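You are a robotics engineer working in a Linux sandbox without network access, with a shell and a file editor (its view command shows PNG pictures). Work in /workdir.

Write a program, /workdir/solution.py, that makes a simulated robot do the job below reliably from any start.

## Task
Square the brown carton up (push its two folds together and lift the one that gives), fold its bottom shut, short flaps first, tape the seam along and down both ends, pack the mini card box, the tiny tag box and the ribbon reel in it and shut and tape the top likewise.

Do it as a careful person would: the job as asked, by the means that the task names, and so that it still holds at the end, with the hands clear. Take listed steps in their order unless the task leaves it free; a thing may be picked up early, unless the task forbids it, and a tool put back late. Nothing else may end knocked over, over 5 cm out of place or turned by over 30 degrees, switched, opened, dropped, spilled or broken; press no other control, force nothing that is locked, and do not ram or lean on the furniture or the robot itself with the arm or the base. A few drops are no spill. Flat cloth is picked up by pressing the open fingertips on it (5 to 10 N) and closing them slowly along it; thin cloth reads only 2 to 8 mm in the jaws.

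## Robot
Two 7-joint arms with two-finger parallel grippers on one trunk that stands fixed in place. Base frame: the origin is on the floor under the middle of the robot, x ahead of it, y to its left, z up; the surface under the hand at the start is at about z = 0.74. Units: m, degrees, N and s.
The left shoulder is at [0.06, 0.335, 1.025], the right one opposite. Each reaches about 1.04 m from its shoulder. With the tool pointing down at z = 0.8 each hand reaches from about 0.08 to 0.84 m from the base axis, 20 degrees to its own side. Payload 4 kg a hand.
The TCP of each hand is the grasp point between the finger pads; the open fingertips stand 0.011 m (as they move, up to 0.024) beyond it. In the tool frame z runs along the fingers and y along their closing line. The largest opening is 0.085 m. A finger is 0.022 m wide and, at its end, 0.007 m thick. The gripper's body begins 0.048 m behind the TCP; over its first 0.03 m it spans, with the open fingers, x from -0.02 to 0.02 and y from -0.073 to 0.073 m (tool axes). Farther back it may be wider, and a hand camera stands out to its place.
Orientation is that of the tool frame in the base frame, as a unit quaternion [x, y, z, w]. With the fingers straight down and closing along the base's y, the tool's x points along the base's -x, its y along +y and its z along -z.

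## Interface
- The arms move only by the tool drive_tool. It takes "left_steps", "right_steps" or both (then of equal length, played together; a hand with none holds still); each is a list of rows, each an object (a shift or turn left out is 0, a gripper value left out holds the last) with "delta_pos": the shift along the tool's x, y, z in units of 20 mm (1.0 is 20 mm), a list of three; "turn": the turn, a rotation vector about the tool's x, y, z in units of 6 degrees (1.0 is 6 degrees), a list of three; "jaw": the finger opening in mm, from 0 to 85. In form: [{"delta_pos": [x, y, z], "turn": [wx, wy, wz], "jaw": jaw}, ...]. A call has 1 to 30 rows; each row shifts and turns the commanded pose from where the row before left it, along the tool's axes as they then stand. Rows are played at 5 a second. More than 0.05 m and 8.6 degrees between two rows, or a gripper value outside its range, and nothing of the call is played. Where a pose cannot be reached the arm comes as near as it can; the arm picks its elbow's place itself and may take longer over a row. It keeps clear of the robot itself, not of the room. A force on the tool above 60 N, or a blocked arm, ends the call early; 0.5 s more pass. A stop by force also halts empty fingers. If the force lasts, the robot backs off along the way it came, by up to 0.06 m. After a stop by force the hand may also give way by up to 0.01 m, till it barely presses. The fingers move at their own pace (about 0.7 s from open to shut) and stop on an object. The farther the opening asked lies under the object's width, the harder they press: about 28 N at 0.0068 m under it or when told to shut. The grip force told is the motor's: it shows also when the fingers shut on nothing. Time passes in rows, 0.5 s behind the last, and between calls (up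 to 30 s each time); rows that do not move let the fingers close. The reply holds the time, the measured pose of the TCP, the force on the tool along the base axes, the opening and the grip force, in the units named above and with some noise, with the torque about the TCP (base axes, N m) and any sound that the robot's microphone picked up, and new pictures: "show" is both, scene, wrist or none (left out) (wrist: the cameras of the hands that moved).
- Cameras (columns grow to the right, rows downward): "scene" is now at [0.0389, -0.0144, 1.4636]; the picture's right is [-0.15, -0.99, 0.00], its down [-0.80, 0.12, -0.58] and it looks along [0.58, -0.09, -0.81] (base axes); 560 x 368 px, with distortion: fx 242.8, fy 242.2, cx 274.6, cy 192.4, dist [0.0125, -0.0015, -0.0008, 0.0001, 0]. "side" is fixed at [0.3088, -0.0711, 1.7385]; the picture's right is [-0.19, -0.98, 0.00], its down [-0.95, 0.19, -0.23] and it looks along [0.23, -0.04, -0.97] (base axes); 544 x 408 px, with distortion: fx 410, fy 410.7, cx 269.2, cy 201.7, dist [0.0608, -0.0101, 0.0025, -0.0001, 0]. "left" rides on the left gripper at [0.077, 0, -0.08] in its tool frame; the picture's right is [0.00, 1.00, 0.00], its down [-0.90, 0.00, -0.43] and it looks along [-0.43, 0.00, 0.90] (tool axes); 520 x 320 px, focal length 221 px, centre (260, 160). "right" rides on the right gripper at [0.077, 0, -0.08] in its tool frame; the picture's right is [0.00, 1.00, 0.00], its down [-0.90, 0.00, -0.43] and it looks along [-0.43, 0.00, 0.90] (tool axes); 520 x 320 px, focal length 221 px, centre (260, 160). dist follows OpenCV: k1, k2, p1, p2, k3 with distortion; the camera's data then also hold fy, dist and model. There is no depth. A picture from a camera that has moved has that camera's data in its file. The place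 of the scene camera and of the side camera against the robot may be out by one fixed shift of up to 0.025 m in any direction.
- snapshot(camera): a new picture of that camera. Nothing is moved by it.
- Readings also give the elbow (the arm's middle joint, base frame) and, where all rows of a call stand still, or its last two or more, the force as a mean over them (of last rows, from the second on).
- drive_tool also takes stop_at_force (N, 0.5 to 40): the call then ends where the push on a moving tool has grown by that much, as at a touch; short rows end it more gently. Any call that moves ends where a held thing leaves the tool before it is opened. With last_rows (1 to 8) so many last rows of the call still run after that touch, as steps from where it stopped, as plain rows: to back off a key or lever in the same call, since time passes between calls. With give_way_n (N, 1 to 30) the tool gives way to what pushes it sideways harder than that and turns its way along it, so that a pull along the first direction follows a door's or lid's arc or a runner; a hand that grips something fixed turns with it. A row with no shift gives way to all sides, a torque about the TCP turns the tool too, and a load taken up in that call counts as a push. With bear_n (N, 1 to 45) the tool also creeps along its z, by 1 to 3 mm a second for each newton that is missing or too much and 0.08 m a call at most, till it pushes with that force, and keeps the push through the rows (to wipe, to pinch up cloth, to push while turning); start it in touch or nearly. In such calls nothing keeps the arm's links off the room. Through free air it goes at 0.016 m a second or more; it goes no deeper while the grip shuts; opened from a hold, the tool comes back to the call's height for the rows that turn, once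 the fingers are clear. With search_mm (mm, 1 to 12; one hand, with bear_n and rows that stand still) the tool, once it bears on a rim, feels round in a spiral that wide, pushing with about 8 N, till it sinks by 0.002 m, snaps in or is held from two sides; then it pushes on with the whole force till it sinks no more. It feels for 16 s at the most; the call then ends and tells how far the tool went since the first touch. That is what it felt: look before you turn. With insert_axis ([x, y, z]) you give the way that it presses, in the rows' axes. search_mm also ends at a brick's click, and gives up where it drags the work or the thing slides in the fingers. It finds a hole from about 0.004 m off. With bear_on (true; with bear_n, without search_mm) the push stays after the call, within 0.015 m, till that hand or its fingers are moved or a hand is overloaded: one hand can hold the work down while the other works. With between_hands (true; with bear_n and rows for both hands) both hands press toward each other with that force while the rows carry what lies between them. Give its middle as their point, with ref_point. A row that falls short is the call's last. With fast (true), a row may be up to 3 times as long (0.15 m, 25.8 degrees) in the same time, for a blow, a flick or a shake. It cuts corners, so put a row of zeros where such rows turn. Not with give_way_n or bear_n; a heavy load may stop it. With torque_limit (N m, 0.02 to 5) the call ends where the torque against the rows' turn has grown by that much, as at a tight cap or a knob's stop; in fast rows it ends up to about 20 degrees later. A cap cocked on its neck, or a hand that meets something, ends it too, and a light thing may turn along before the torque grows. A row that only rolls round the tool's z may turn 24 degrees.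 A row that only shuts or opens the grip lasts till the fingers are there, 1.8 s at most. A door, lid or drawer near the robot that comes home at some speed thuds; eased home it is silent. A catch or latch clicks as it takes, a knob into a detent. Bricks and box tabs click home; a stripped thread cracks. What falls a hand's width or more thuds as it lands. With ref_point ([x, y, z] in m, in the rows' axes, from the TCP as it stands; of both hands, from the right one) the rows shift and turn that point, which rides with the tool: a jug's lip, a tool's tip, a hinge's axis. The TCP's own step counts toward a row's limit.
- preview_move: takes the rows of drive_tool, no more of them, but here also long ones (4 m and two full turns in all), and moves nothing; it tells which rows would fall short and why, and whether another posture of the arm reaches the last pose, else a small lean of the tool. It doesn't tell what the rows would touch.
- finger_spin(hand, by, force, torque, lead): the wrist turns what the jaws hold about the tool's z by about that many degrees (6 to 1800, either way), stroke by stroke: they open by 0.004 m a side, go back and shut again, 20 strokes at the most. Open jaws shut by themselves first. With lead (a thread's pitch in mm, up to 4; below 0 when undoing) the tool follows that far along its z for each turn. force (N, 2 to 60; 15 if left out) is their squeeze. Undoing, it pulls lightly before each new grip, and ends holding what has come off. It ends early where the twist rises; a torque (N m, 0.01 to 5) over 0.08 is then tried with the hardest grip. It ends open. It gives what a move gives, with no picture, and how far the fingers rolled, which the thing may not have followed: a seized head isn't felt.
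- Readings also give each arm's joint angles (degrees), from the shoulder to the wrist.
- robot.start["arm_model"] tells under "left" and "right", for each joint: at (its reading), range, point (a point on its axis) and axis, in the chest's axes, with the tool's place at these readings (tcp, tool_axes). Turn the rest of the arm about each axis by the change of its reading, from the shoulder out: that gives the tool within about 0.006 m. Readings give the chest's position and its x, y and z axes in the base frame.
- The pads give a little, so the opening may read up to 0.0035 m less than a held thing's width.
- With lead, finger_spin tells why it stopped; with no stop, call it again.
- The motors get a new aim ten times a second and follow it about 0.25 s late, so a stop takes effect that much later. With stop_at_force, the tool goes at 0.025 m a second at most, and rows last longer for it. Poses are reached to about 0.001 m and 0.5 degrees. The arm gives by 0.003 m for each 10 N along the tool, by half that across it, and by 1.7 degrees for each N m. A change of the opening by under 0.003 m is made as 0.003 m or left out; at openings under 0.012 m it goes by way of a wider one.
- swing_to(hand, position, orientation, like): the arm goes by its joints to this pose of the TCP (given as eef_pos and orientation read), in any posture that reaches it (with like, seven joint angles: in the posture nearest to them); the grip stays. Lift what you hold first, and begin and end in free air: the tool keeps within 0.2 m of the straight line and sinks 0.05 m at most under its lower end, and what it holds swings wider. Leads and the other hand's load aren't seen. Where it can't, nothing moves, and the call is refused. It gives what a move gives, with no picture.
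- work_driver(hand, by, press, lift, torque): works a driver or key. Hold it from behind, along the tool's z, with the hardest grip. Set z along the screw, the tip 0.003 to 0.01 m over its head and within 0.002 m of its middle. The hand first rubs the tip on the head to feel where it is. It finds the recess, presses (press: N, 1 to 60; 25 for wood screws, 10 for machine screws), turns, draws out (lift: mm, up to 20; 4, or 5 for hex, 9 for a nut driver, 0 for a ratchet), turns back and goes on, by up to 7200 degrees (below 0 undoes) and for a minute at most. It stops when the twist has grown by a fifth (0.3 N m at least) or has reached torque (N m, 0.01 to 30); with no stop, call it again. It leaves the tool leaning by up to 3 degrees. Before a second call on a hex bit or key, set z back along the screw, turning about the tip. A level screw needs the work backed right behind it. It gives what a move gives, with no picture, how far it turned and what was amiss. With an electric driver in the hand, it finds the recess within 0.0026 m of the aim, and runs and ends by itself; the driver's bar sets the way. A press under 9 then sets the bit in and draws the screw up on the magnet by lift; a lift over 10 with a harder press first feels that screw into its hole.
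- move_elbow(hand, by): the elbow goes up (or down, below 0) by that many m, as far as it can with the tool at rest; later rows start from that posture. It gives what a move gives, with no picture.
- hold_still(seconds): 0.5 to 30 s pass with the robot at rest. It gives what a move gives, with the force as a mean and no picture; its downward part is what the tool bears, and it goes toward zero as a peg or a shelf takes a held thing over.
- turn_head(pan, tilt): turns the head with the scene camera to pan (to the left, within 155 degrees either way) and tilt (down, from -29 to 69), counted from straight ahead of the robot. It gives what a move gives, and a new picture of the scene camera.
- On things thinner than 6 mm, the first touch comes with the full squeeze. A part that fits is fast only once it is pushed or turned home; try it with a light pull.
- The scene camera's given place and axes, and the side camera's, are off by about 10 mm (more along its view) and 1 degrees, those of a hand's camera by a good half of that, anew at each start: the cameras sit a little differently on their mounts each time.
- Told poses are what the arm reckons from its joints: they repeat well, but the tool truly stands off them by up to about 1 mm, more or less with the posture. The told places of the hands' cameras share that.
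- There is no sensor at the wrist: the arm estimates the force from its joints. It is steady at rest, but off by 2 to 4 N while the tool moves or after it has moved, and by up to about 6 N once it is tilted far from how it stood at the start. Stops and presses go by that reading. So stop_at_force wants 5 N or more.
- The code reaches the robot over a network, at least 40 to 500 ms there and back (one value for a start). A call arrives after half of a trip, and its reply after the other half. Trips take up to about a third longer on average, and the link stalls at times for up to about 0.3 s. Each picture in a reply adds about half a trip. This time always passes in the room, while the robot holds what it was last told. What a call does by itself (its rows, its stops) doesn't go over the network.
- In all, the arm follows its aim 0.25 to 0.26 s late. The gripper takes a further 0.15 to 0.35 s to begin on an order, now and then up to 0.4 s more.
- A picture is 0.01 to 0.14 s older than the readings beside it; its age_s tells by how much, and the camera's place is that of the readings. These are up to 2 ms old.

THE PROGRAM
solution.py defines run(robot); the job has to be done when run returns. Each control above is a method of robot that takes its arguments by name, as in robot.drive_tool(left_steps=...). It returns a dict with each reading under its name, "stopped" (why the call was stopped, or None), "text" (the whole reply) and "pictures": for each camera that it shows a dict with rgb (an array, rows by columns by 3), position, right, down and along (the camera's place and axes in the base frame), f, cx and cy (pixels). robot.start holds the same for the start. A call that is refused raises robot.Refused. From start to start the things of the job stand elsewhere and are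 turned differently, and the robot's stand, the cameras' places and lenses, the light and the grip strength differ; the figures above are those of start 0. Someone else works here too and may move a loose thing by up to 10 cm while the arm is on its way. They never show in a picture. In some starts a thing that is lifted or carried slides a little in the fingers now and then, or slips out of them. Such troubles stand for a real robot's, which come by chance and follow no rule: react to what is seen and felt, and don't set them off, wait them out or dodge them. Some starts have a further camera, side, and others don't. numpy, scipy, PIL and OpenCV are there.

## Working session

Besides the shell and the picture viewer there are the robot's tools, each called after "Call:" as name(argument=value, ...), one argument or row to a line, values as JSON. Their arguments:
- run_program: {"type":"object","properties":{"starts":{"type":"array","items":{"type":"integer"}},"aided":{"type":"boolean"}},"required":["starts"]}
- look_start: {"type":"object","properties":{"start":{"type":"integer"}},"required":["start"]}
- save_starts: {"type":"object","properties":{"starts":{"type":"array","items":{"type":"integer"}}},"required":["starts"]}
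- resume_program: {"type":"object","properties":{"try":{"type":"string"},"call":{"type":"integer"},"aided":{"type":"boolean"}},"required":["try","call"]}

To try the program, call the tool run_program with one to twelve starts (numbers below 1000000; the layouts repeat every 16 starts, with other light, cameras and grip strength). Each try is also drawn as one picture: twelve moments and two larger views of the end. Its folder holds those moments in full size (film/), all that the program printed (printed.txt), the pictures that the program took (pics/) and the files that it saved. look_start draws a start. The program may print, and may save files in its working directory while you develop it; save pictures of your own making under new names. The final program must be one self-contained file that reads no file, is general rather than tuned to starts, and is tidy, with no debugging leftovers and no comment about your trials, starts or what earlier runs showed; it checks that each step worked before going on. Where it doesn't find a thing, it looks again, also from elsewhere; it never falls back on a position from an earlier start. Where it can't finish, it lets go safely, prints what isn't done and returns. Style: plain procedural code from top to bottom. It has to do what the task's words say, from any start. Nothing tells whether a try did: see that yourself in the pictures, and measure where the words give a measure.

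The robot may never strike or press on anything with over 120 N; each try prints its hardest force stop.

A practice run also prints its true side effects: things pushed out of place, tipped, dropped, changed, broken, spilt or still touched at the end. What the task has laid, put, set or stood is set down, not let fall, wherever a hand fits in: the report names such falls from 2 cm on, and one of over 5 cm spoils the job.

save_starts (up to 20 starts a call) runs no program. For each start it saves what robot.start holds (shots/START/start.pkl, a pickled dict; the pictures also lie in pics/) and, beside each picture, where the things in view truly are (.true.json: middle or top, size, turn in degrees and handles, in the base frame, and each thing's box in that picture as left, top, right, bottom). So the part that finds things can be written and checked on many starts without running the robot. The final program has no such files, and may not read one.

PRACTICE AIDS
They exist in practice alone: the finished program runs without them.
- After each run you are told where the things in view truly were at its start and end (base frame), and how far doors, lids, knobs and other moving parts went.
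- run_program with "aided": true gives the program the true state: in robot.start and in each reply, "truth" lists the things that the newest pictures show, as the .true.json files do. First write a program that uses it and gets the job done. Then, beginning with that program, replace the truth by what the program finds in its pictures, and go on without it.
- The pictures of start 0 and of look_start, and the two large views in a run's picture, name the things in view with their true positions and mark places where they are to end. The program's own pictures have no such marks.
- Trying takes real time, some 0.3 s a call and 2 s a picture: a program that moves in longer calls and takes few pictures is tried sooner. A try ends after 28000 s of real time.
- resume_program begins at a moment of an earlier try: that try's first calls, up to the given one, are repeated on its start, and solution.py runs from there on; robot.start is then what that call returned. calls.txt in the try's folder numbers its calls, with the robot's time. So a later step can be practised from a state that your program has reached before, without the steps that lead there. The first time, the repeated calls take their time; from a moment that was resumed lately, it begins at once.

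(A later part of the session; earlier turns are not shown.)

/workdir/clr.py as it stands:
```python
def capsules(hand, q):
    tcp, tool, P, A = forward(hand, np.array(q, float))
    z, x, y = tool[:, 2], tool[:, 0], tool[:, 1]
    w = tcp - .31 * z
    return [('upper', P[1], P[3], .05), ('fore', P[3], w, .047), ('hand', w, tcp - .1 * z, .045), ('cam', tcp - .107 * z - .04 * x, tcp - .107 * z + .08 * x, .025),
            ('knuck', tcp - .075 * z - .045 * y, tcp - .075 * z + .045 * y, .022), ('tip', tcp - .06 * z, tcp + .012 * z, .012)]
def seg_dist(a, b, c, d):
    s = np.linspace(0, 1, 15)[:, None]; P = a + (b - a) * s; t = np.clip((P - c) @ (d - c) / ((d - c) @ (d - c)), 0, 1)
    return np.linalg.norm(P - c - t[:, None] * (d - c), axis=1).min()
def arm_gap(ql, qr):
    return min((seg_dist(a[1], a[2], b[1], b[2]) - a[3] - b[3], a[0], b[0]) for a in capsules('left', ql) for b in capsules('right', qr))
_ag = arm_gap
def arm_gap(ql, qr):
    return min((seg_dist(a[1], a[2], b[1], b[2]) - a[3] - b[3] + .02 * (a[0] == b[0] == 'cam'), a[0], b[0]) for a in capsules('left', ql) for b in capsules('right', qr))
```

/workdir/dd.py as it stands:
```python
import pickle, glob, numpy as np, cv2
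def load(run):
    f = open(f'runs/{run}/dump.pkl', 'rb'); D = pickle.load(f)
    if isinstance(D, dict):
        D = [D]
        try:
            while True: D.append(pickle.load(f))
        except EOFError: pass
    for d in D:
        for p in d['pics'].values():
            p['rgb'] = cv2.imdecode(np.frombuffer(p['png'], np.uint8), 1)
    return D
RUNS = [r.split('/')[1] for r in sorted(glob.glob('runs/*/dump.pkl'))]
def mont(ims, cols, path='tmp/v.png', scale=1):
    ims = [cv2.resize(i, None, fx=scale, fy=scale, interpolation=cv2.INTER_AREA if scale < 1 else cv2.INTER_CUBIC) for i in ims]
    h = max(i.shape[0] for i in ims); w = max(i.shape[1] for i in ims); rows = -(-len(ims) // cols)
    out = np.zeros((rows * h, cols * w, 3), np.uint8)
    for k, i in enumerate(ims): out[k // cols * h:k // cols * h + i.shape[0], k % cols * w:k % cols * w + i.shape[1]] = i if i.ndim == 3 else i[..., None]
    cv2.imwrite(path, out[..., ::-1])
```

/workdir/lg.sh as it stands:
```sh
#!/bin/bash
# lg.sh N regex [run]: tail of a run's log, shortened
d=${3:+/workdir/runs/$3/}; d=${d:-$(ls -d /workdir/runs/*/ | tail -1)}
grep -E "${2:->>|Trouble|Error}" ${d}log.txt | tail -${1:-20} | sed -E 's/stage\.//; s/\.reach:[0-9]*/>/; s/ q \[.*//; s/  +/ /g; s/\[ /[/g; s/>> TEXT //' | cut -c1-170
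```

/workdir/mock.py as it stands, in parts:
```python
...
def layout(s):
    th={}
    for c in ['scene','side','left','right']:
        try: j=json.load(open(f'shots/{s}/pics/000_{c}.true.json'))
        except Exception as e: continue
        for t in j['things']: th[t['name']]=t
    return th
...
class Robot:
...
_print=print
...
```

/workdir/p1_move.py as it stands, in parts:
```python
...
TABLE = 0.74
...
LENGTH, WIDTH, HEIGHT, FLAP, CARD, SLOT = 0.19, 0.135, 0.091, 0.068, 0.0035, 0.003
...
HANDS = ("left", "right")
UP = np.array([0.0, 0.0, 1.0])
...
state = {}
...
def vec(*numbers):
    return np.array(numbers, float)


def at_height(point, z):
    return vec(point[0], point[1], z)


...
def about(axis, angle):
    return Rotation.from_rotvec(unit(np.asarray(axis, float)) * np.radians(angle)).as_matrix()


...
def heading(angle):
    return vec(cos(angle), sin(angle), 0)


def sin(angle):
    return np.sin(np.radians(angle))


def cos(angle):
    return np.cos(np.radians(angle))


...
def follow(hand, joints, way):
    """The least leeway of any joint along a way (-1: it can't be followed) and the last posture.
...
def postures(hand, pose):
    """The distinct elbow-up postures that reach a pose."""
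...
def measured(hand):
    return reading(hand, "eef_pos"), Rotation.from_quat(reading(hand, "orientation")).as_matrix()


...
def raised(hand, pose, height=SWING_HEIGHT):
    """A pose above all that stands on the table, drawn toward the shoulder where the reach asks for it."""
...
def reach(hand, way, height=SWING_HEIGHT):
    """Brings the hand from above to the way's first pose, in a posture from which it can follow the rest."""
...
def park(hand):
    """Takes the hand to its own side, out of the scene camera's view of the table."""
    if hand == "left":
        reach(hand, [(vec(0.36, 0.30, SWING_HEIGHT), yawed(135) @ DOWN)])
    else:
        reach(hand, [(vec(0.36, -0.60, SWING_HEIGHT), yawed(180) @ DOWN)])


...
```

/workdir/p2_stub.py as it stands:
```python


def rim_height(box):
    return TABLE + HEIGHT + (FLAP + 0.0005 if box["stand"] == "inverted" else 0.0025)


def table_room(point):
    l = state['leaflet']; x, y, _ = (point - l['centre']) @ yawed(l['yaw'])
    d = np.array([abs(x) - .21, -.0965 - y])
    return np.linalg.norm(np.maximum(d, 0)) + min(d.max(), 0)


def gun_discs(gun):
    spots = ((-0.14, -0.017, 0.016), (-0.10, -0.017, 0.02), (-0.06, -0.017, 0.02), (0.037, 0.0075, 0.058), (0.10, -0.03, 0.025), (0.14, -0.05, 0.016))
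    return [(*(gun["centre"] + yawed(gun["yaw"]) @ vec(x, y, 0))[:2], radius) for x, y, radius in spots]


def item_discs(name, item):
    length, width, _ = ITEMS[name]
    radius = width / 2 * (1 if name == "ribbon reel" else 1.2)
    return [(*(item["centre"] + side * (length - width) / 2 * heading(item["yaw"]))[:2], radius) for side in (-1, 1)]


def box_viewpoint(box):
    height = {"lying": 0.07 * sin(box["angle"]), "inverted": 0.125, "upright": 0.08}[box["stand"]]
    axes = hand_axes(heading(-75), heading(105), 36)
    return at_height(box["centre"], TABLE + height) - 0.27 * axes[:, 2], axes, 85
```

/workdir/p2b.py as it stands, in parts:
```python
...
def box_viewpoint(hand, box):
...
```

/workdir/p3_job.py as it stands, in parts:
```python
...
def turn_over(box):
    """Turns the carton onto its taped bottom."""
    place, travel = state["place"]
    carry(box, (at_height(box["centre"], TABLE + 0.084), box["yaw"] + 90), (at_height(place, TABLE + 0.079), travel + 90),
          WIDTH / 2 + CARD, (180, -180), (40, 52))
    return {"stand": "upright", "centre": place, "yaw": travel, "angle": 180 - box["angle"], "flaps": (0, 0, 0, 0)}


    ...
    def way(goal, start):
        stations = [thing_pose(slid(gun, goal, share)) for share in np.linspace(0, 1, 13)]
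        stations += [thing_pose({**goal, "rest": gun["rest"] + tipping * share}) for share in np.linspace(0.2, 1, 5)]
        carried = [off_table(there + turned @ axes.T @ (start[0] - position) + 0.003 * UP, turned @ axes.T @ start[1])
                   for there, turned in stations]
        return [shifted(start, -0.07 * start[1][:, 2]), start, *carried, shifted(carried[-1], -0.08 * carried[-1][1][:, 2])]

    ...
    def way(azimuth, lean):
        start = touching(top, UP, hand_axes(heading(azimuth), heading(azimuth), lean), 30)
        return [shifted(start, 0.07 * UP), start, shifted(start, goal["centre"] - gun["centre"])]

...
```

```bash
cd /workdir && awk '/DROP #435/{f=1} f' runs/053_start3/log.txt | grep -v 'park\|TEXT' | sed -E 's/ q \[.*//; s/  +/ /g' | cut -c1-170 | head -90
```

```text
>> DROP #435 ribbon 0.5 [ 0.576 -0.022 0.959] -> [0.584, -0.016, 0.753] y4 t0
>> !!! #435 pack: forced drop
 #436 t1277 .withdraw:1947 l [ 0.571 -0.017 1.09 ] e [-1 0 0] 0.0 F [ 1 0 -1] T [-0.1 0.1 -0.3] g85.1
 #438 swing find_box.find_box.reach:384 left [ 23. 17. -15. 90. -24. 47. 51.] [ 22. 17. -16. 90. -23. 48. 50.]
 #439 t1282 find_box.find_box.reach:385 l [ 0.453 -0.079 1.057] e [0 0 1] 0.1 F [ 0 -1 0] T [ 0.1 0.1 -0.2] g85.1
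>> #441 t1282 box upr [ 0.49 -0.206] y205 a92 [ 1 1 -21 -26] mt s0.29 d [2 2] 0 | e [ 0 -1] -0 -0 bb=90 bt=-26 fb=90 ft=-22 lb=90 rb=90
 #442 t1290 pack.make_room.reach:380 l [ 0.492 -0.211 0.976] e [0 0 0] 0.3 F [-1 1 0] T [-0.2 -0. -0.1] g15.2
>> glance pack here 231/711 there 231/711 d [-1 1] 0.3 e [-1 0]
 #445 t1296 pack.make_room:1904 l [ 0.492 -0.211 0.836] e [1 0 0] 0.3 F [0 0 1] T [ 0.1 0. -0. ] g15.2
 #446 t1298 pack.make_room:1905 l [ 0.492 -0.211 0.786] e [0 0 0] 0.3 F [-1 1 2] T [-0.1 -0.1 -0.2] g15.2
 #447 t1301 pack.make_room:1906 l [ 0.492 -0.211 0.786] e [0 0 0] 0.3 F [-1 1 1] T [-0.1 -0.1 -0.2] g62.7
 #448 t1302 pack.make_room.set_jaws:327 l [ 0.492 -0.211 0.786] e [0 0 0] 0.3 F [-1 1 1] T [-0.1 -0.1 -0.1] g39.5
 #449 t1304 pack.make_room:1908 l [ 0.492 -0.21 0.976] e [0 1 0] 0.3 F [ 0 0 -1] T [ 0.1 -0.1 -0.1] g39.5
 #450 t1306 pack.pick_up.find_thing.look_at.reach:383 l [ 0.432 -0.141 1.089] e [ 0 -1 -1] 0.3 F [-1 1 0] T [-0.1 -0.1 -0.2] g39.5
 #451 swing pack.pick_up.find_thing.look_at.reach:384 left [ 3. 9. -15. 97. 4. 42. -3.] [ 4. 9. -14. 97. 3. 42. -2.]
 #452 t1311 pack.pick_up.find_thing.look_at.reach:385 l [0.568 0.181 0.957] e [1 0 0] 0.3 F [0 1 1] T [-0.2 0.1 -0.2] g85.1
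>> #453 ribbon reel s0.22 m0.96 [ 0.584 -0.016] y1 r[0. 0.] e [0 0] -0
 #457 t1321 pack.pick_up.find_thing.look_at.reach:380 l [0.49 0.044 0.962] e [ 0 -1 1] 0.2 F [0 0 2] T [ 0. 0.1 -0.3] g85.1
>> #458 ribbon reel s0.24 m0.74 [ 0.583 -0.016] y1 r[0. 0.] e [-1 0] -0
 #459 t1326 pack.pick_up.reach:380 l [ 0.58 -0.013 0.818] e [0 0 1] 0.1 F [-1 0 0] T [-0.1 -0.2 -0.1] g76.4
>> again s0.31
 #461 t1330 pack.pick_up.grip:1509 l [ 0.58 -0.013 0.768] e [1 0 0] 0.1 F [1 1 2] T [-0.1 0.2 -0.2] g76.4
 #462 t1332 pack.pick_up.grip.set_jaws:327 l [ 0.58 -0.013 0.767] e [1 0 0] 0.1 F [1 1 2] T [-0.1 0.2 -0.2] g51.7
 #464 t1334 pack.pick_up:1884 l [ 0.581 -0.014 0.818] e [ 1 -1 0] 0.1 F [-2 1 -2] T [-0.2 -0.3 -0.2] g51.7
 #465 t1336 pack.reach:380 l [ 0.52 -0.12 0.959] e [29 91 0] 8.8 F [0 0 0] T [-0. -0.1 -0.2] g46.7
>> STOPPED stopped in row 8 (left hand): the held thing left the tool; the commanded pose is now the measured one
>> !!! #465 pack: the ribbon reel has slipped out of the fingers
 #466 t1338 .withdraw:1947 l [ 0.516 -0.113 1.09 ] e [0 1 0] 0.2 F [ 0 -1 -2] T [-0. 0. -0.1] g46.7
 #468 swing find_box.find_box.reach:384 left [ 22. 17. -15. 90. -24. 47. 52.] [ 22. 17. -15. 90. -24. 48. 51.]
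 #469 t1344 find_box.find_box.reach:385 l [ 0.455 -0.077 1.056] e [0 0 0] 0.3 F [-1 -1 0] T [0. 0.1 0.1] g84.7
>> #471 t1344 box upr [ 0.492 -0.205] y205 a92 [ 1 1 -21 -26] mt s0.30 d [2 2] -0 | e [ 0 -1] -0 0 bb=90 bt=-26 fb=90 ft=-22 lb=90 rb=90
 #472 t1353 pack.make_room.reach:380 l [ 0.494 -0.209 0.975] e [ 0 0 -1] 0.2 F [0 0 0] T [ 0. 0. -0.2] g15.2
>> glance pack here 238/709 there 238/709 d [-1 1] 0.2 e [-1 0]
 #475 t1358 pack.make_room:1904 l [ 0.494 -0.209 0.836] e [0 0 0] 0.1 F [0 0 2] T [ 0.1 -0.1 -0.2] g15.2
 #476 t1361 pack.make_room:1905 l [ 0.494 -0.209 0.786] e [0 0 0] 0.2 F [0 1 2] T [-0. 0. -0.2] g15.2
 #477 t1363 pack.make_room:1906 l [ 0.494 -0.21 0.786] e [0 0 0] 0.1 F [0 0 2] T [-0. 0. -0.2] g62.3
 #478 t1364 pack.make_room.set_jaws:327 l [ 0.494 -0.209 0.786] e [0 0 0] 0.1 F [0 1 0] T [-0.3 0. -0.2] g40.3
 #479 t1366 pack.make_room:1908 l [ 0.494 -0.209 0.975] e [ 0 0 -1] 0.1 F [0 1 0] T [-0. 0.1 -0.1] g40.3
 #480 t1368 pack.pick_up.find_thing.look_at.reach:383 l [ 0.434 -0.138 1.09 ] e [ 0 0 -1] 0.2 F [ 0 0 -1] T [-0.1 -0. -0.1] g40.3
 #481 swing pack.pick_up.find_thing.look_at.reach:384 left [ 20. 9. -15. 97. 4. 45. -2.] [ 21. 9. -14. 96. 3. 45. -2.]
 #482 t1372 pack.pick_up.find_thing.look_at.reach:385 l [0.492 0.045 0.962] e [0 0 1] 0.3 F [1 1 1] T [-0.1 0.1 -0.2] g85.1
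>> #483 ribbon reel s0.25 m0.68 [ 0.539 -0.074] y1 r[0. 0.] e [0 1] 0
 #487 t1382 pack.pick_up.find_thing.look_at.reach:380 l [ 0.453 -0.005 0.961] e [ 0 -1 0] 0.2 F [0 1 0] T [-0.1 0.1 -0.2] g85.1
>> #488 ribbon reel s0.25 m0.47 [ 0.539 -0.075] y0 r[0. 0.] e [0 0] 0
 #489 t1388 pack.pick_up.shove.reach:380 l [ 0.583 -0.11 0.831] e [ 0 2 -2] 0.2 F [0 1 2] T [-0.1 0. -0.2] g21.7
 #490 t1390 pack.pick_up.shove.reach.settle:335 l [ 0.583 -0.114 0.835] e [ 0 -2 2] 0.1 F [0 2 0] T [-0.4 0.1 -0.3] g21.7
 #491 t1393 pack.pick_up.shove:1866 l [ 0.582 -0.114 0.775] e [-1 -2 2] 0.3 F [0 1 3] T [-0.2 0.4 -0.2] g21.7
 #492 t1398 pack.pick_up.shove:1867 l [ 0.52 -0.062 0.845] e [ 0 -2 2] 0.1 F [-2 2 0] T [-0.2 -0.1 -0.2] g21.7
 #493 t1401 pack.pick_up.find_thing.look_at.reach:380 l [0.416 0.026 0.981] e [-1 -2 2] 0.3 F [0 0 1] T [-0. 0.1 -0.2] g85.1
 #494 t1402 pack.pick_up.find_thing.look_at.reach.settle:335 l [0.418 0.027 0.978] e [ 1 -1 -1] 0.4 F [-1 -1 0] T [ 0. -0.1 -0.1] g85.1
>> #495 ribbon reel s0.30 None ?
 #499 t1411 pack.pick_up.find_thing.look_at.reach:380 l [0.423 0.021 0.977] e [ 0 -1 0] 0.4 F [0 0 2] T [ 0.1 0. -0.2] g85.1
>> #500 ribbon reel s0.26 m0.49 [ 0.481 -0.03 ] y0 r[0. 0.] e [0 0] 0
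 #501 t1418 pack.pick_up.reach:380 l [ 0.478 -0.031 0.817] e [ 1 -1 0] 0.4 F [0 1 0] T [-0.2 -0. -0.2] g76.4
 #502 t1418 pack.pick_up.reach.settle:335 l [ 0.477 -0.03 0.818] e [0 0 1] 0.3 F [1 0 1] T [-0.1 0.2 -0.2] g76.4
>> again s0.29
 #504 t1422 pack.pick_up.grip:1509 l [ 0.477 -0.03 0.767] e [0 0 0] 0.3 F [-1 2 2] T [-0.2 -0.1 -0.2] g76.4
 #505 t1423 pack.pick_up.grip.set_jaws:327 l [ 0.477 -0.03 0.768] e [0 0 1] 0.3 F [-1 2 2] T [-0.2 -0.1 -0.2] g51.7
 #507 t1426 pack.pick_up:1884 l [ 0.478 -0.029 0.818] e [1 0 1] 0.3 F [ 0 1 -1] T [-0. -0. -0.2] g51.7
 #508 t1429 pack.reach:380 l [ 0.494 -0.209 0.959] e [0 0 0] 0.4 F [-1 2 0] T [-0.4 -0. -0.2] g51.7
>> glance here 17/689 there 225/830 MOVED ?
>> !!! #510 pack: the carton has been moved
 #511 t1435 .withdraw:1947 l [ 0.495 -0.21 1.091] e [ 0 -1 1] 0.5 F [0 1 0] T [-0.2 -0.1 -0.2] g51.7
 #512 t1440 withdraw.set_back.reach:380 l [ 0.478 -0.03 0.829] e [1 0 2] 0.4 F [0 0 1] T [ 0. 0.2 -0.1] g51.7
 #513 t1441 withdraw.set_back.reach.settle:335 l [ 0.478 -0.03 0.826] e [ 1 0 -1] 0.3 F [1 0 2] T [ 0.1 0.2 -0. ] g51.7
 #514 t1444 withdraw.set_back:1891 l [ 0.478 -0.029 0.768] e [1 0 1] 0.3 F [0 0 3] T [-0.3 0.2 -0.2] g51.7
>> STOPPED stopped in row 8 (left hand): the force on the tool changed by as much as was asked; the commanded pose now lies on the row's line, as far along as the tool go
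 #515 t1445 withdraw.set_back.let_go.set_jaws:327 l [ 0.478 -0.029 0.768] e [0 0 0] 0.0 F [0 1 2] T [-0.3 0.2 -0.2] g76.4
 #517 t1448 withdraw.set_back:1893 l [ 0.477 -0.03 0.826] e [ 0 0 -1] 0.3 F [0 1 2] T [-0. 0.1 -0.1] g76.4
 #519 t1451 find_box.find_box.reach:383 l [ 0.475 -0.029 1.089] e [-2 0 -1] 0.3 F [0 1 0] T [-0. 0.1 -0.2] g76.4
 #520 swing find_box.find_box.reach:384 left [ 22. 17. -15. 90. -24. 48. 52.] [ 22. 17. -15. 90. -24. 48. 52.]
 #521 t1459 find_box.find_box.reach:385 l [ 0.457 -0.075 1.055] e [-1 0 -1] 0.3 F [-1 0 -1] T [-0.1 0. -0.1] g85.1
>> #523 t1459 box upr [ 0.46 -0.236] y218 a92 [ 1 23 -22 -27] mt s0.32 d [-32 -31] 13 | e [-1 -1] -0 -0 bb=90 bt=-26 fb=90 ft=-22 lb=90 rb=90 rt=23
 #524 t1468 pack.make_room.reach:380 l [ 0.463 -0.241 0.976] e [ 0 -1 0] 0.3 F [-1 1 2] T [-0.2 -0.2 -0.1] g14.8
>> glance pack here 224/724 there 224/724 d [-1 1] 0.1 e [-2 0]
 #527 t1473 pack.make_room:1904 l [ 0.462 -0.24 0.836] e [ 0 -1 -1] 0.3 F [ 0 -1 0] T [ 0.1 -0. -0.2] g14.8
 #528 t1476 pack.make_room:1905 l [ 0.464 -0.24 0.79 ] e [ 1 -1 4] 0.3 F [2 0 2] T [ 0. 0.2 -0.2] g14.8
>> STOPPED stopped in row 7 (left hand): the force on the tool changed by as much as was asked; the commanded pose now lies on the row's line, as far along as the tool go
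 #529 t1478 pack.make_room:1908 l [ 0.462 -0.24 0.976] e [-1 0 0] 0.5 F [-1 1 -1] T [-0.1 -0.1 -0.2] g39.9
 #530 t1480 pack.pick_up.find_thing.look_at.reach:383 l [ 0.407 -0.161 1.091] e [-1 -1 1] 0.4 F [-1 0 0] T [ 0. -0.1 -0.2] g39.9
 #531 swing pack.pick_up.find_thing.look_at.reach:384 left [ 27. 9. -15. 93. 3. 58. -2.] [ 28. 9. -14. 92. 3. 58. -2.]
 #532 t1484 pack.pick_up.find_thing.look_at.reach:385 l [0.423 0.02 0.976] e [0 0 0] 0.1 F [0 0 2] T [ 0. 0.1 -0.2] g85.1
>> #533 ribbon reel s0.30 None ?
 #537 t1494 pack.pick_up.find_thing.look_at.reach:380 l [0.423 0.022 0.977] e [0 0 1] 0.2 F [ 0 -1 2] T [ 0.2 0. -0.1] g85.1
>> #538 ribbon reel s0.27 m0.50 [ 0.481 -0.029] y-1 r[0. 0.] e [-1 0] 0
 #539 t1498 pack.pick_up.reach:383 l [0.422 0.021 1.09 ] e [0 0 0] 0.2 F [0 1 0] T [-0.2 0.1 -0.2] g85.1
 #540 swing pack.pick_up.reach:384 left [ 27. 32. -16. 59. -1. 102. 139.] [ 26. 32. -18. 59. 0. 101. 138.]
 #541 t1508 pack.pick_up.reach:385 l [ 0.486 -0.029 0.815] e [ 0 0 -2] 0.1 F [ 0 0 -2] T [-0. -0.2 -0.1] g76.0
 #542 t1509 pack.pick_up.reach.settle:335 l [ 0.485 -0.029 0.818] e [0 0 1] 0.1 F [ 0 0 -2] T [ 0.1 -0.2 -0.2] g76.0
>> again s0.30
```

```bash
cd /workdir && awk '/>> #235/{f=1} f' runs/053_start6/log.txt | grep -v 'park\|TEXT' | sed -E 's/ q \[.*//; s/  +/ /g' | cut -c1-150 | head -24; echo; awk '/>> == #[0-9]* t[0-9]* pack tiny/{f=1} f' runs/053_start9/log.txt | grep -v 'park\|TEXT\|swing\|look_at' | sed -E 's/ q \[.*//; s/  +/ /g' | cut -c1-150 | head -32; ./lg.sh 14 '>>' 053_start3
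```

```text
>> #235 tape gun s0.40 m0.75 [ 0.613 -0.543] y339 r[0. 0.] e [1 0] 0
 #236 t800 take_gun.reach:383 r [ 0.502 -0.494 1.09 ] e [0 0 0] 0.2 F [-1 -2 -2] T [ 0.2 -0.3 0.2] g85.2
 #237 swing take_gun.reach:384 right [-48. 42. -63. 55. 37. 100. -21.] [-48. 42. -64. 55. 38. 100. -21.]
 #238 t806 take_gun.reach:385 r [ 0.558 -0.541 0.836] e [0 0 0] 0.0 F [ 0 1 -1] T [-0.1 -0.1 0. ] g50.0
>> again s0.42
 #240 t810 take_gun.grip:1509 r [ 0.558 -0.54 0.767] e [0 0 0] 0.0 F [0 0 2] T [ 0.1 -0. -0. ] g50.0
 #241 t812 take_gun.grip.set_jaws:327 r [ 0.558 -0.541 0.767] e [0 0 0] 0.1 F [ 0 -1 2] T [ 0.1 0. -0. ] g22.0
 #243 t817 .take_gun:1691 r [ 0.589 -0.552 0.88 ] e [-1 0 -1] 0.3 F [ 0 1 -7] T [-0.2 0.3 -0. ] g22.0
 #244 t818 take_gun.set_jaws:327 r [ 0.59 -0.552 0.88 ] e [-1 0 -1] 0.1 F [-1 0 -5] T [ 0. 0.1 -0. ] g22.0
 #246 t824 .take_gun:1694 r [ 0.509 -0.48 1.03 ] e [-1 0 -1] 0.5 F [-1 -1 -7] T [ 0.4 0. -0.2] g22.0
>> #247 held s0.34 [-61. -17. -4.] 34 e [-1. 2. -1.]
 #248 t830 lay_tape.reach:380 l [ 0.444 -0.226 1.015] e [3 0 1] 0.5 F [ 0 -1 -2] T [ 0. -0.3 0.1] g56.4
 #249 t831 lay_tape.reach.settle:335 l [ 0.442 -0.225 1.013] e [ 1 1 -1] 0.4 F [ 1 -1 0] T [0.3 0.1 0.1] g56.4
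>> glance here 197/482 there 197/482 d [-1 0] 0.1 e [ 1 -1]
 #252 t838 .lay_tape:1759 l [ 0.442 -0.226 0.923] e [ 1 0 10] 0.5 F [ 0 0 14] T [ 0.3 -0. -0. ] g57.6
>> glance here 143/432 there 143/432 d [0 0] 0.2 e [1 0]
 #255 t845 .lay_tape:1763 r [ 0.456 -0.39 1.131] e [-155 -234 -6] 15.1 F [-1 -2 -2] T [ 0.4 -0.1 -0.1] g0.0
>> STOPPED stopped in row 9 (right hand): the held thing left the tool; the commanded pose is now the measured one
>> !!! #255 tape_seam: the tape gun has slipped out of the fingers
 #256 t848 .withdraw:1947 l [ 0.431 -0.224 1.085] e [ 0 0 -5] 0.1 F [ 2 0 -2] T [ 0.2 0.1 -0.1] g56.4
 #259 swing find_box.find_box.reach:384 left [ 21. 18. -15. 87. -24. 50. 52.] [ 20. 18. -16. 86. -23. 50. 52.]
 #260 t862 find_box.find_box.reach:385 l [ 0.471 -0.071 1.101] e [0 0 0] 0.2 F [ 1 1 -3] T [-0.3 -0.2 -0.1] g85.2
>> #262 t862 box inv [ 0.499 -0.204] y197 a89 [100 78 49 51] s0.35 d [-7 -3] -4 | e [ 1 -1] -0 0 bb=53 fb=53 lb=88 rb=100
 #263 t870 handy_gun.find_thing.look_at.reach:380 r [ 0.501 -0.5 1.034] e [0 1 1] 0.2 F [-1 -1 2] T [ 0.4 -0.1 0.1] g85.2

>> == #407 t1371 pack tiny tag box 1
>> #409 tiny tag box s0.35 m0.82 [0.433 0.109] y41 r[0. 0.] e [0 0] -1
 #410 t1388 pack.pick_up.reach:380 l [0.436 0.112 0.817] e [0 0 0] 0.3 F [-1 0 0] T [ 0.1 -0.1 -0.1] g74.5
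>> again s0.33
 #412 t1392 pack.pick_up.grip:1509 l [0.435 0.112 0.767] e [-1 0 0] 0.3 F [-1 -1 1] T [ 0.3 -0.3 -0. ] g74.5
 #413 t1394 pack.pick_up.grip.set_jaws:327 l [0.436 0.112 0.768] e [0 0 1] 0.3 F [-1 -1 1] T [ 0.3 -0.2 -0. ] g49.2
 #415 t1397 pack.pick_up:1884 l [0.436 0.112 0.818] e [0 0 1] 0.3 F [-1 0 -1] T [ 0.1 -0.2 -0.2] g49.2
 #416 t1399 pack.reach:380 l [ 0.432 -0.004 0.967] e [-30 223 0] 47.4 F [ 0 -1 -1] T [ 0.1 -0. -0.1] g44.8
>> STOPPED stopped in row 8 (left hand): the held thing left the tool; the commanded pose is now the measured one
>> !!! #416 pack: the tiny tag box has slipped out of the fingers
 #417 t1402 .withdraw:1947 l [0.439 0.004 1.09 ] e [0 1 0] 0.2 F [-1 -1 0] T [ 0.1 -0.2 -0.2] g44.8
 #419 t1406 find_box.find_box.reach:380 l [ 0.454 -0.08 1.058] e [0 0 2] 0.2 F [0 0 0] T [ 0.1 0. -0.2] g84.7
 #420 t1406 find_box.find_box.reach.settle:335 l [ 0.454 -0.08 1.055] e [ 0 0 -1] 0.2 F [ 0 0 -1] T [ 0. 0. -0.2] g84.7
>> #422 t1406 box upr [ 0.489 -0.209] y204 a93 [ 1 0 -21 -27] m s0.32 d [0 0] -0 | e [ 0 -2] 0 -0 bb=90 bt=-26 fb=90 ft=-22 lb=90 rb=90
>> #424 tiny tag box s0.34 m0.70 [0.423 0.049] y55 r[0. 0.] e [0 0] 0
>> #431 tiny tag box s0.32 m0.79 [0.424 0.049] y54 r[0. 0.] e [1 0] -1
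 #432 t1436 pack.pick_up.reach:380 l [0.426 0.052 0.817] e [0 0 0] 0.2 F [ 1 -1 0] T [ 0.2 -0. -0.1] g73.9
>> again s0.34
 #434 t1440 pack.pick_up.grip:1509 l [0.425 0.052 0.767] e [-1 -1 0] 0.1 F [ 0 -1 0] T [ 0.1 -0.1 0. ] g73.9
 #435 t1442 pack.pick_up.grip.set_jaws:327 l [0.425 0.052 0.768] e [0 0 1] 0.1 F [ 0 -1 0] T [ 0.1 -0.1 0. ] g49.2
 #437 t1445 pack.pick_up:1884 l [0.426 0.052 0.818] e [0 0 1] 0.1 F [-1 -1 0] T [ 0.2 -0.2 -0.2] g49.2
 #438 t1449 pack.reach:380 l [ 0.462 -0.227 0.968] e [0 0 0] 0.2 F [ 0 -1 -1] T [ 0. -0. -0.2] g49.2
>> glance here 188/815 there 179/813 d [-1 2] 0.1 e [-1 1]
 #441 t1454 .pack:1927 l [ 0.46 -0.225 0.923] e [0 0 1] 0.3 F [-1 -1 -1] T [ 0.2 -0.3 -0.1] g49.2
 #442 t1460 .pack:1928 l [ 0.448 -0.23 0.785] e [0 0 1] 0.2 F [ 0 -1 0] T [ 0.2 -0.1 -0.2] g49.2
 #443 t1462 pack.let_go.set_jaws:327 l [ 0.449 -0.23 0.785] e [1 0 1] 0.2 F [ 0 -1 0] T [ 0.2 -0.1 -0.2] g64.4
 #445 t1465 .pack:1934 l [ 0.459 -0.216 0.816] e [1 0 1] 0.3 F [-1 -2 -2] T [ 0.1 -0.2 -0.3] g64.4
 #446 t1468 .pack:1935 l [ 0.465 -0.222 0.983] e [0 1 1] 0.2 F [-1 -1 -1] T [ 0.2 -0.2 -0.2] g64.4
 #448 t1472 find_box.find_box.reach:380 l [ 0.453 -0.077 1.057] e [0 0 1] 0.1 F [0 0 0] T [ 0. -0. 0.] g85.1
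>> #450 t1472 box upr [ 0.489 -0.209] y204 a93 [ 1 0 -21 -27] mt s0.30 d [ 1 -2] -0 | e [ 0 -1] 0 -0 bb=90 bt=-26 fb=90 ft=-22 lb=90 rb=90
>> == #450 t1472 pack ribbon reel 0
 #451 t1480 pack.make_room.reach:380 l [ 0.492 -0.213 0.979] e [1 1 3] 0.1 F [-1 -1 0] T [ 0.1 -0.2 -0.1] g15.6
>> glance here 17/689 there 225/830 MOVED ?
>> !!! #510 pack: the carton has been moved
>> STOPPED stopped in row 8 (left hand): the force on the tool changed by as much as was asked; the commanded pose now lies on the row's line, as far along as the tool go
>> #523 t1459 box upr [0.46 -0.236] y218 a92 [1 23 -22 -27] mt s0.32 d [-32 -31] 13 | e [-1 -1] -0 -0 bb=90 bt=-26 fb=90 ft=-22 lb=90 rb=90 rt=23
>> glance pack here 224/724 there 224/724 d [-1 1] 0.1 e [-2 0]
>> STOPPED stopped in row 7 (left hand): the force on the tool changed by as much as was asked; the commanded pose now lies on the row's line, as far along as the tool go
>> #533 ribbon reel s0.30 None ?
>> #538 ribbon reel s0.27 m0.50 [0.481 -0.029] y-1 r[0. 0.] e [-1 0] 0
>> again s0.30
>> glance here 205/692 there 205/692 d [-5 -4] 0.4 e [-2 1]
>> STOPPED stopped in row 16 (left hand): the force on the tool changed by as much as was asked; the commanded pose now lies on the row's line, as far along as the tool g
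>> #562 t1550 box upr [0.455 -0.241] y218 a92 [2 20 -22 -26] mtr s0.32 d [0 -2] -0 | e [-2 -1] 0 0 bb=90 bt=-26 fb=90 ft=-22 lb=90 rb=90 rt=21
>> !!! #562 Given up: end of the test. Not done: pack the three things, shut and tape its top.
>> END real 2430 s card [0.514, -0.205, 0.763] y-50 t0 | tag [0.429, -0.272, 0.761] y-51 t0 | reel [0.464, -0.243, 0.771] y124 t48 | tape [0.509, -0.479, 0.769] y0 t0 bb=
```

```bash
cd /workdir && cat > g9.py <<'EOF'
from dd import *
I=[]
D=load('053_start9'); d=[d for d in D if d['tag']=='drop'][-1]; I+=[d['pics']['scene']['rgb'][60:280,120:400].copy(), cv2.resize(d['pics']['left']['rgb'],(358,220))]
d=[d for d in D if d['tag']=='box'][-1]; I+=[cv2.resize(d['pics']['left']['rgb'],(358,220))]
D=load('053_start3'); d=[d for d in D if d['tag']=='box'][-1]; I+=[d['pics']['scene']['rgb'][60:280,120:400].copy(),cv2.resize(d['pics']['left']['rgb'],(358,220))]
D=load('053_start1'); d=[d for d in D if d['tag']=='drop'][-1]; I+=[d['pics']['scene']['rgb'][100:320,120:400].copy()]
mont(I,3,scale=1.3)
EOF
python3 g9.py
```

```text
(no output)
```

View /workdir/tmp/v.png

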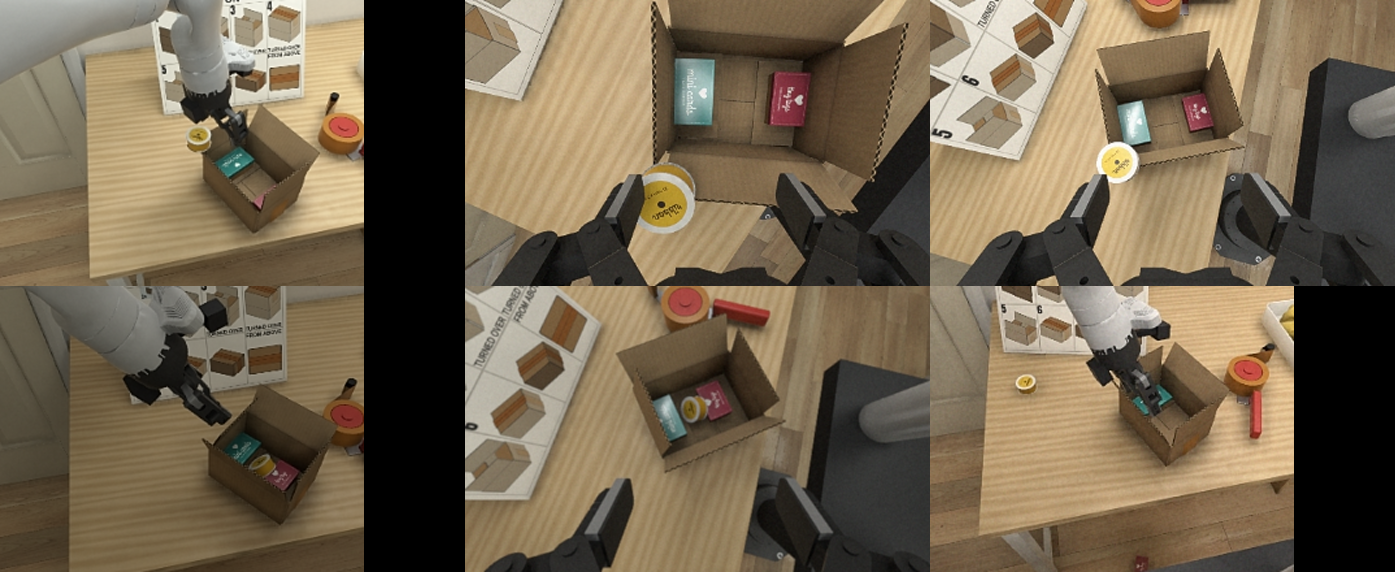

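```bash
cd /workdir && export OMP_NUM_THREADS=1 OPENBLAS_NUM_THREADS=1 && ./lg.sh 60 '>> #.* box|==' 053_start10 | cut -c1-120 | head -16; grep -E '^ #(21[5-7])' runs/053_start10/log.txt | cut -c1-200; cat > m4.py <<'EOF'
import sys
args=sys.argv[1:]; sys.argv=sys.argv[:1]
src=open('mock.py').read().split("if __name__")[0]; exec(src)
S=s=10; T=layout(s); INFO=[]; state.clear()
r=Robot(pickle.load(open(f'shots/{s}/start.pkl','rb')))
state.update(pickle.load(open('runs/053_start10/state_218.pkl','rb'))); state.update(robot=r,readings=dict(r.start)); state['aim']={h:measured(h) for h in HANDS}
for h in HANDS: park(h)
box=state['box']; reach('left',[box_viewpoint('left',box)]); _print(state['place'],box['centre'],box['yaw'])
_bp=best_posture
def best_posture(hand,way,*a):
    w=_bp(hand,way,*a)
    if len(way)>8:
        out=[]
        for q in postures(hand,raised(hand,way[0])):
            m,j=follow(hand,q,[raised(hand,way[0]),way[0]]); ms=[m]
            for a_,b_ in zip(way,way[1:]):
                if j is None: break
                last=j; m,j=follow(hand,j,[a_,b_]); ms.append(m)
            out.append('%s %s last %s'%(q.round().astype(int),np.round(ms).astype(int),last.round().astype(int) if len(ms)>1 else ''))
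        _print(hand,round(w[0]),*out,sep='\n   ' if hand=='left' else ' ') if hand=='left' else _print('right',round(w[0]))
    return w
try: turn_over(box)
except Trouble as e: _print(e)
EOF
python3 m4.py | cut -c1-190 | head -50
```

```text
>> #28 mini card box s0.26 m0.90 [0.456 0.052] y101 r[0. 0.] e [-1 -2] 2
>> #28 tiny tag box s0.36 m0.81 [0.327 0.033] y114 r[0. 0.] e [0 -2] 1
>> == #33 t103 square
>> #47 t141 box lyi [0.387 -0.207] y-94 a2 [] s0.26 d [-6 0] -2 | e [-2 -2] 0 0 
>> #86 t319 box lyi [0.385 -0.257] y-94 a92 [] s0.27 d [3 17] -0 | e [-1 -1] 0 -1 
>> == #86 t319 stand_up
>> #102 t371 box inv [0.428 -0.139] y276 a87 [1 -1 0 1] s0.27 d [0 -2] 1 | e [1 -2] -0 -0 
>> == #102 t371 put_in_place
>> #117 t404 box inv [0.431 -0.14 ] y212 a87 [1 0 -2 2] s0.27 d [3 -2] -0 | e [1 -2] -0 -0 
>> == #117 t404 fold_flaps
>> #132 t466 box inv [0.424 -0.135] y210 a88 [92 91 -2 -1] s0.33 d [-7 5] -2 | e [0 -2] -0 0 lb=90 rb=91
>> #148 t528 box inv [0.424 -0.133] y210 a87 [91 89 53 -2] s0.33 d [0 1] 0 | e [-1 -1] -0 -0 fb=53 ft=2 lb=90 rb=90
>> #164 t587 box inv [0.425 -0.134] y210 a87 [91 89 50 53] s0.35 d [1 -1] -0 | e [1 -2] -0 0 bb=53 bt=2 fb=53 lb=90 rb=9
>> == #164 t587 tape_seam
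>> #218 t735 box inv [0.424 -0.135] y211 a87 [90 90 90 90] TAPED s0.26 d [-2 -1] 1 | e [-1 -1] 0 -0 bb=90 fb=90 lb=90 rb
>> == #218 t735 return_gun
 #215 t731 find_box.find_box.park.reach:380 r [ 0.36  -0.601  1.09 ] e [ 0 -1  0] 0.3 F [1 3 1] T [-0.4  0.  -0.3] g84.7 q [-78  19 -51  83  14  85  28]
 #216 t735 find_box.find_box.reach:380 l [ 0.392 -0.004  1.101] e [0 1 0] 0.3 F [ 0  0 -2] T [ 0.3  0.  -0. ] g85.1 q [ 16   4 -14 104 -32  50  62]
(array([ 0.4283, -0.1376,  0.    ]), 212) [ 0.424 -0.135  0.   ] 211.24872171125912
left
   -1
   [ 26  -5 -13 124 -53  19 154] [-1] last 
   [ 29  -5 -11 124 128 -19 -27] [ 5 -1] last [ 38   9  -3 140  38 -22  66]
left
   -1
   [ 28  -2 -15 113 -19  34 118] [17 11 16 12  6  0 -1] last [-28 103 -76 128  23 -30 175]
   [ 27  -2 -16 113 161 -34 -62] [16 11 16 13 25 -1] last [ 23  25 -15 109 134 -22 -13]
left
   -1
   [ 24  -5 -15 124 -54  20 -26] [ 5 -1] last [  34    9   -7  140 -144   22   68]
   [ 27  -5 -13 124 127 -19 153] [-1] last 
left
   -1
   [ 28  -2 -15 113 -19  34 -62] [17 11 16 12 26 -1] last [ 24  25 -14 109 -48  23 -11]
   [ 27  -2 -16 113 161 -34 118] [16 11 16 13  9 -1] last [ 22  25 -16 109 135 -22 166]
right -1
right 5
right 0
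right -1
left
   -1
   [ 26  -5 -13 124 -53  19 154] [-1] last 
   [ 29  -5 -11 124 128 -19 -27] [ 5 -1] last [ 38   9  -3 140  38 -22  66]
left
   -1
   [ 28  -2 -15 113 -19  34 118] [17 11 16 12  6  0 -1] last [-28 103 -76 128  23 -30 175]
   [ 27  -2 -16 113 161 -34 -62] [16 11 16 13 25 -1] last [ 23  25 -15 109 134 -22 -13]
left
   -1
   [ 24  -5 -15 124 -54  20 -26] [ 5 -1] last [  34    9   -7  140 -144   22   68]
   [ 27  -5 -13 124 127 -19 153] [-1] last 
left
   -1
   [ 28  -2 -15 113 -19  34 -62] [17 11 16 12 26 -1] last [ 24  25 -14 109 -48  23 -11]
   [ 27  -2 -16 113 161 -34 118] [16 11 16 13  9 -1] last [ 22  25 -16 109 135 -22 166]
right 0
right 0
right 31
right 32
left
   -1
   [ 28  -2 -15 113 -19  34 118] [17 11 16 12  6  0 -1] last [-28 103 -76 128  23 -30 175]
   [ 27  -2 -16 113 161 -34 -62] [16 11 16 13 25 -1] last [ 23  25 -15 109 134 -22 -13]
the left arm can't reach its work
```

```bash
cd /workdir && export OMP_NUM_THREADS=1 OPENBLAS_NUM_THREADS=1 && cat > m5.py <<'EOF'
import sys
args=sys.argv[1:]; sys.argv=sys.argv[:1]
src=open('mock.py').read().split("if __name__")[0]; exec(src)
S=s=10; T=layout(s); INFO=[]; state.clear()
r=Robot(pickle.load(open(f'shots/{s}/start.pkl','rb')))
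state.update(pickle.load(open('runs/053_start10/state_218.pkl','rb'))); state.update(robot=r,readings=dict(r.start)); state['aim']={h:measured(h) for h in HANDS}
for h in HANDS: park(h)
def worth(src,yaw,place,new_yaw,free,free_yaw,tilts=(40,52),half=WIDTH/2+CARD,rolls=(180,-180)):
    def tip(hand, first, tilt, roll, point, yaw, rolled, tilted, out):
        inward, angle = heading(yaw) * (1 if hand == "left" else -1), first + rolled * roll
        level = about(heading(yaw), angle) @ np.column_stack([UP, np.cross(inward, UP), inward])
        edge = (0.011 * abs(cos(angle)) + 0.007 * abs(sin(angle))) * UP
        tilting = about(np.cross(UP, inward), tilted * tilt)
        return point - inward * (half + out) + edge - tilting @ (edge + 0.024 * inward), tilting @ level, 0
    source=at_height(src,TABLE+.084); target=at_height(place,TABLE+.079); squeeze=-.005
    aloft = [(at_height(source, free[2]), yaw, 0, 1), (free, free_yaw, 0, 1), (free, free_yaw, 0, 0),
                 (free, free_yaw, 0.5, 0), (free, free_yaw, 1, 0), (free, free_yaw, 1, 1), (at_height(target, free[2]), new_yaw, 1, 1)]
    aloft = [(*station, squeeze) for station in aloft]
    down, away = (target - 0.002 * UP, new_yaw, 1, 1), (target + 0.15 * UP, new_yaw, 1, 1, 0.04)
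    whole = [(source + 0.13 * UP, yaw, 0, 1, 0.04), (source, yaw, 0, 1, 0.025), (source, yaw, 0, 1, squeeze), *aloft, (*down, squeeze), (*down, 0.03), away]
    res={roll:[max(best_posture(h,[tip(h,f,t,roll,*st) for st in whole])[0] for f in (90,-90) for t in tilts) for h in HANDS] for roll in rolls}
    return max(res.values(),key=min)
P=[((.49,-.21),204),((.428,-.138),212),((.45,-.12),216),((.47,-.14),214)]
def one(a):
    free,fy=a
    return '%s %s: '%(free,fy)+'  '.join('%3d/%3d'%tuple(worth(vec(*p,0),y+90,vec(*p,0),y+90,vec(*free),fy+360,rolls=(-180,))) for p,y in P)
if __name__=='__main__':
    A=[((x,y,z),fy) for x,y,z in ((.47,-.16,.93),(.50,-.16,.93),(.47,-.20,.93),(.50,-.20,.93),(.44,-.18,.93),(.47,-.16,.97)) for fy in (-73,-80,-88)]
    for l in Pool(2).imap(one,A): _print(l,flush=True)
EOF
time python3 m5.py
```

```text
(0.47, -0.16, 0.93) -73:   0/ 29    0/ 32    0/ 29    5/ 29
(0.47, -0.16, 0.93) -80:   0/ 29   -1/ 32   -1/ 29    5/ 29
(0.47, -0.16, 0.93) -88:   2/ 29   -1/ 32   -1/ 29    4/ 29
(0.5, -0.16, 0.93) -73:   0/ 29    0/ 31    0/ 29    5/ 29
(0.5, -0.16, 0.93) -80:  16/ 29   -1/ 32   -1/ 29    4/ 29
(0.5, -0.16, 0.93) -88:  16/ 29   -1/ 32   -1/ 29    4/ 29
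(0.47, -0.2, 0.93) -73:   0/ 28    0/ 27    0/ 27    5/ 28
(0.47, -0.2, 0.93) -80:   5/ 29    0/ 32    0/ 29    5/ 29
(0.47, -0.2, 0.93) -88:   2/ 29   -1/ 32   -1/ 29   -1/ 29
(0.5, -0.2, 0.93) -73:   0/ 26    0/ 26    0/ 26    5/ 26
(0.5, -0.2, 0.93) -80:   7/ 29    0/ 32   -1/ 29    5/ 29
(0.5, -0.2, 0.93) -88:   0/ 29   -1/ 32   -1/ 29    4/ 29
(0.44, -0.18, 0.93) -73:   0/ 29    0/ 31    0/ 29    5/ 29
(0.44, -0.18, 0.93) -80:   0/ 29    0/ 32   -1/ 29    5/ 29
(0.44, -0.18, 0.93) -88:  24/ 29   -1/ 32   -1/ 29   -1/ 29
(0.47, -0.16, 0.97) -73:   5/ 29    7/ 31    0/ 29    5/ 29
(0.47, -0.16, 0.97) -80:  26/ 29    0/ 32    7/ 29    6/ 29
(0.47, -0.16, 0.97) -88:   0/ 29   -1/ 32   -1/ 29    4/ 29
real	0m53.017s
user	1m42.969s
sys	0m0.088s
```

```bash
cd /workdir && export OMP_NUM_THREADS=1 OPENBLAS_NUM_THREADS=1 && python3 - <<'EOF'
s=open('m5.py').read()
s=s[:s.index("if __name__")]+'''if __name__=='__main__':
    A=[((x,y,z),fy) for x,y,z in ((.47,-.16,1.0),(.47,-.16,1.04),(.52,-.16,1.0),(.47,-.22,1.0),(.52,-.22,1.0),(.52,-.10,1.0),(.52,-.16,1.04),(.56,-.16,1.0),(.42,-.16,1.0)) for fy in (-62,-73,-84,-95)]
    for l in Pool(2).imap(one,A): _print(l,flush=True)
'''
open('m5.py','w').write(s.replace('tilts=(40,52)','tilts=(40,52,62)'))
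EOF
time python3 m5.py
```

```text
  File "/workdir/m5.py", line 3
    src=open('mock.py').read().split("if __name__=='__main__':
                                     ^
SyntaxError: unterminated string literal (detected at line 3)

real	0m0.029s
user	0m0.022s
sys	0m0.007s
```

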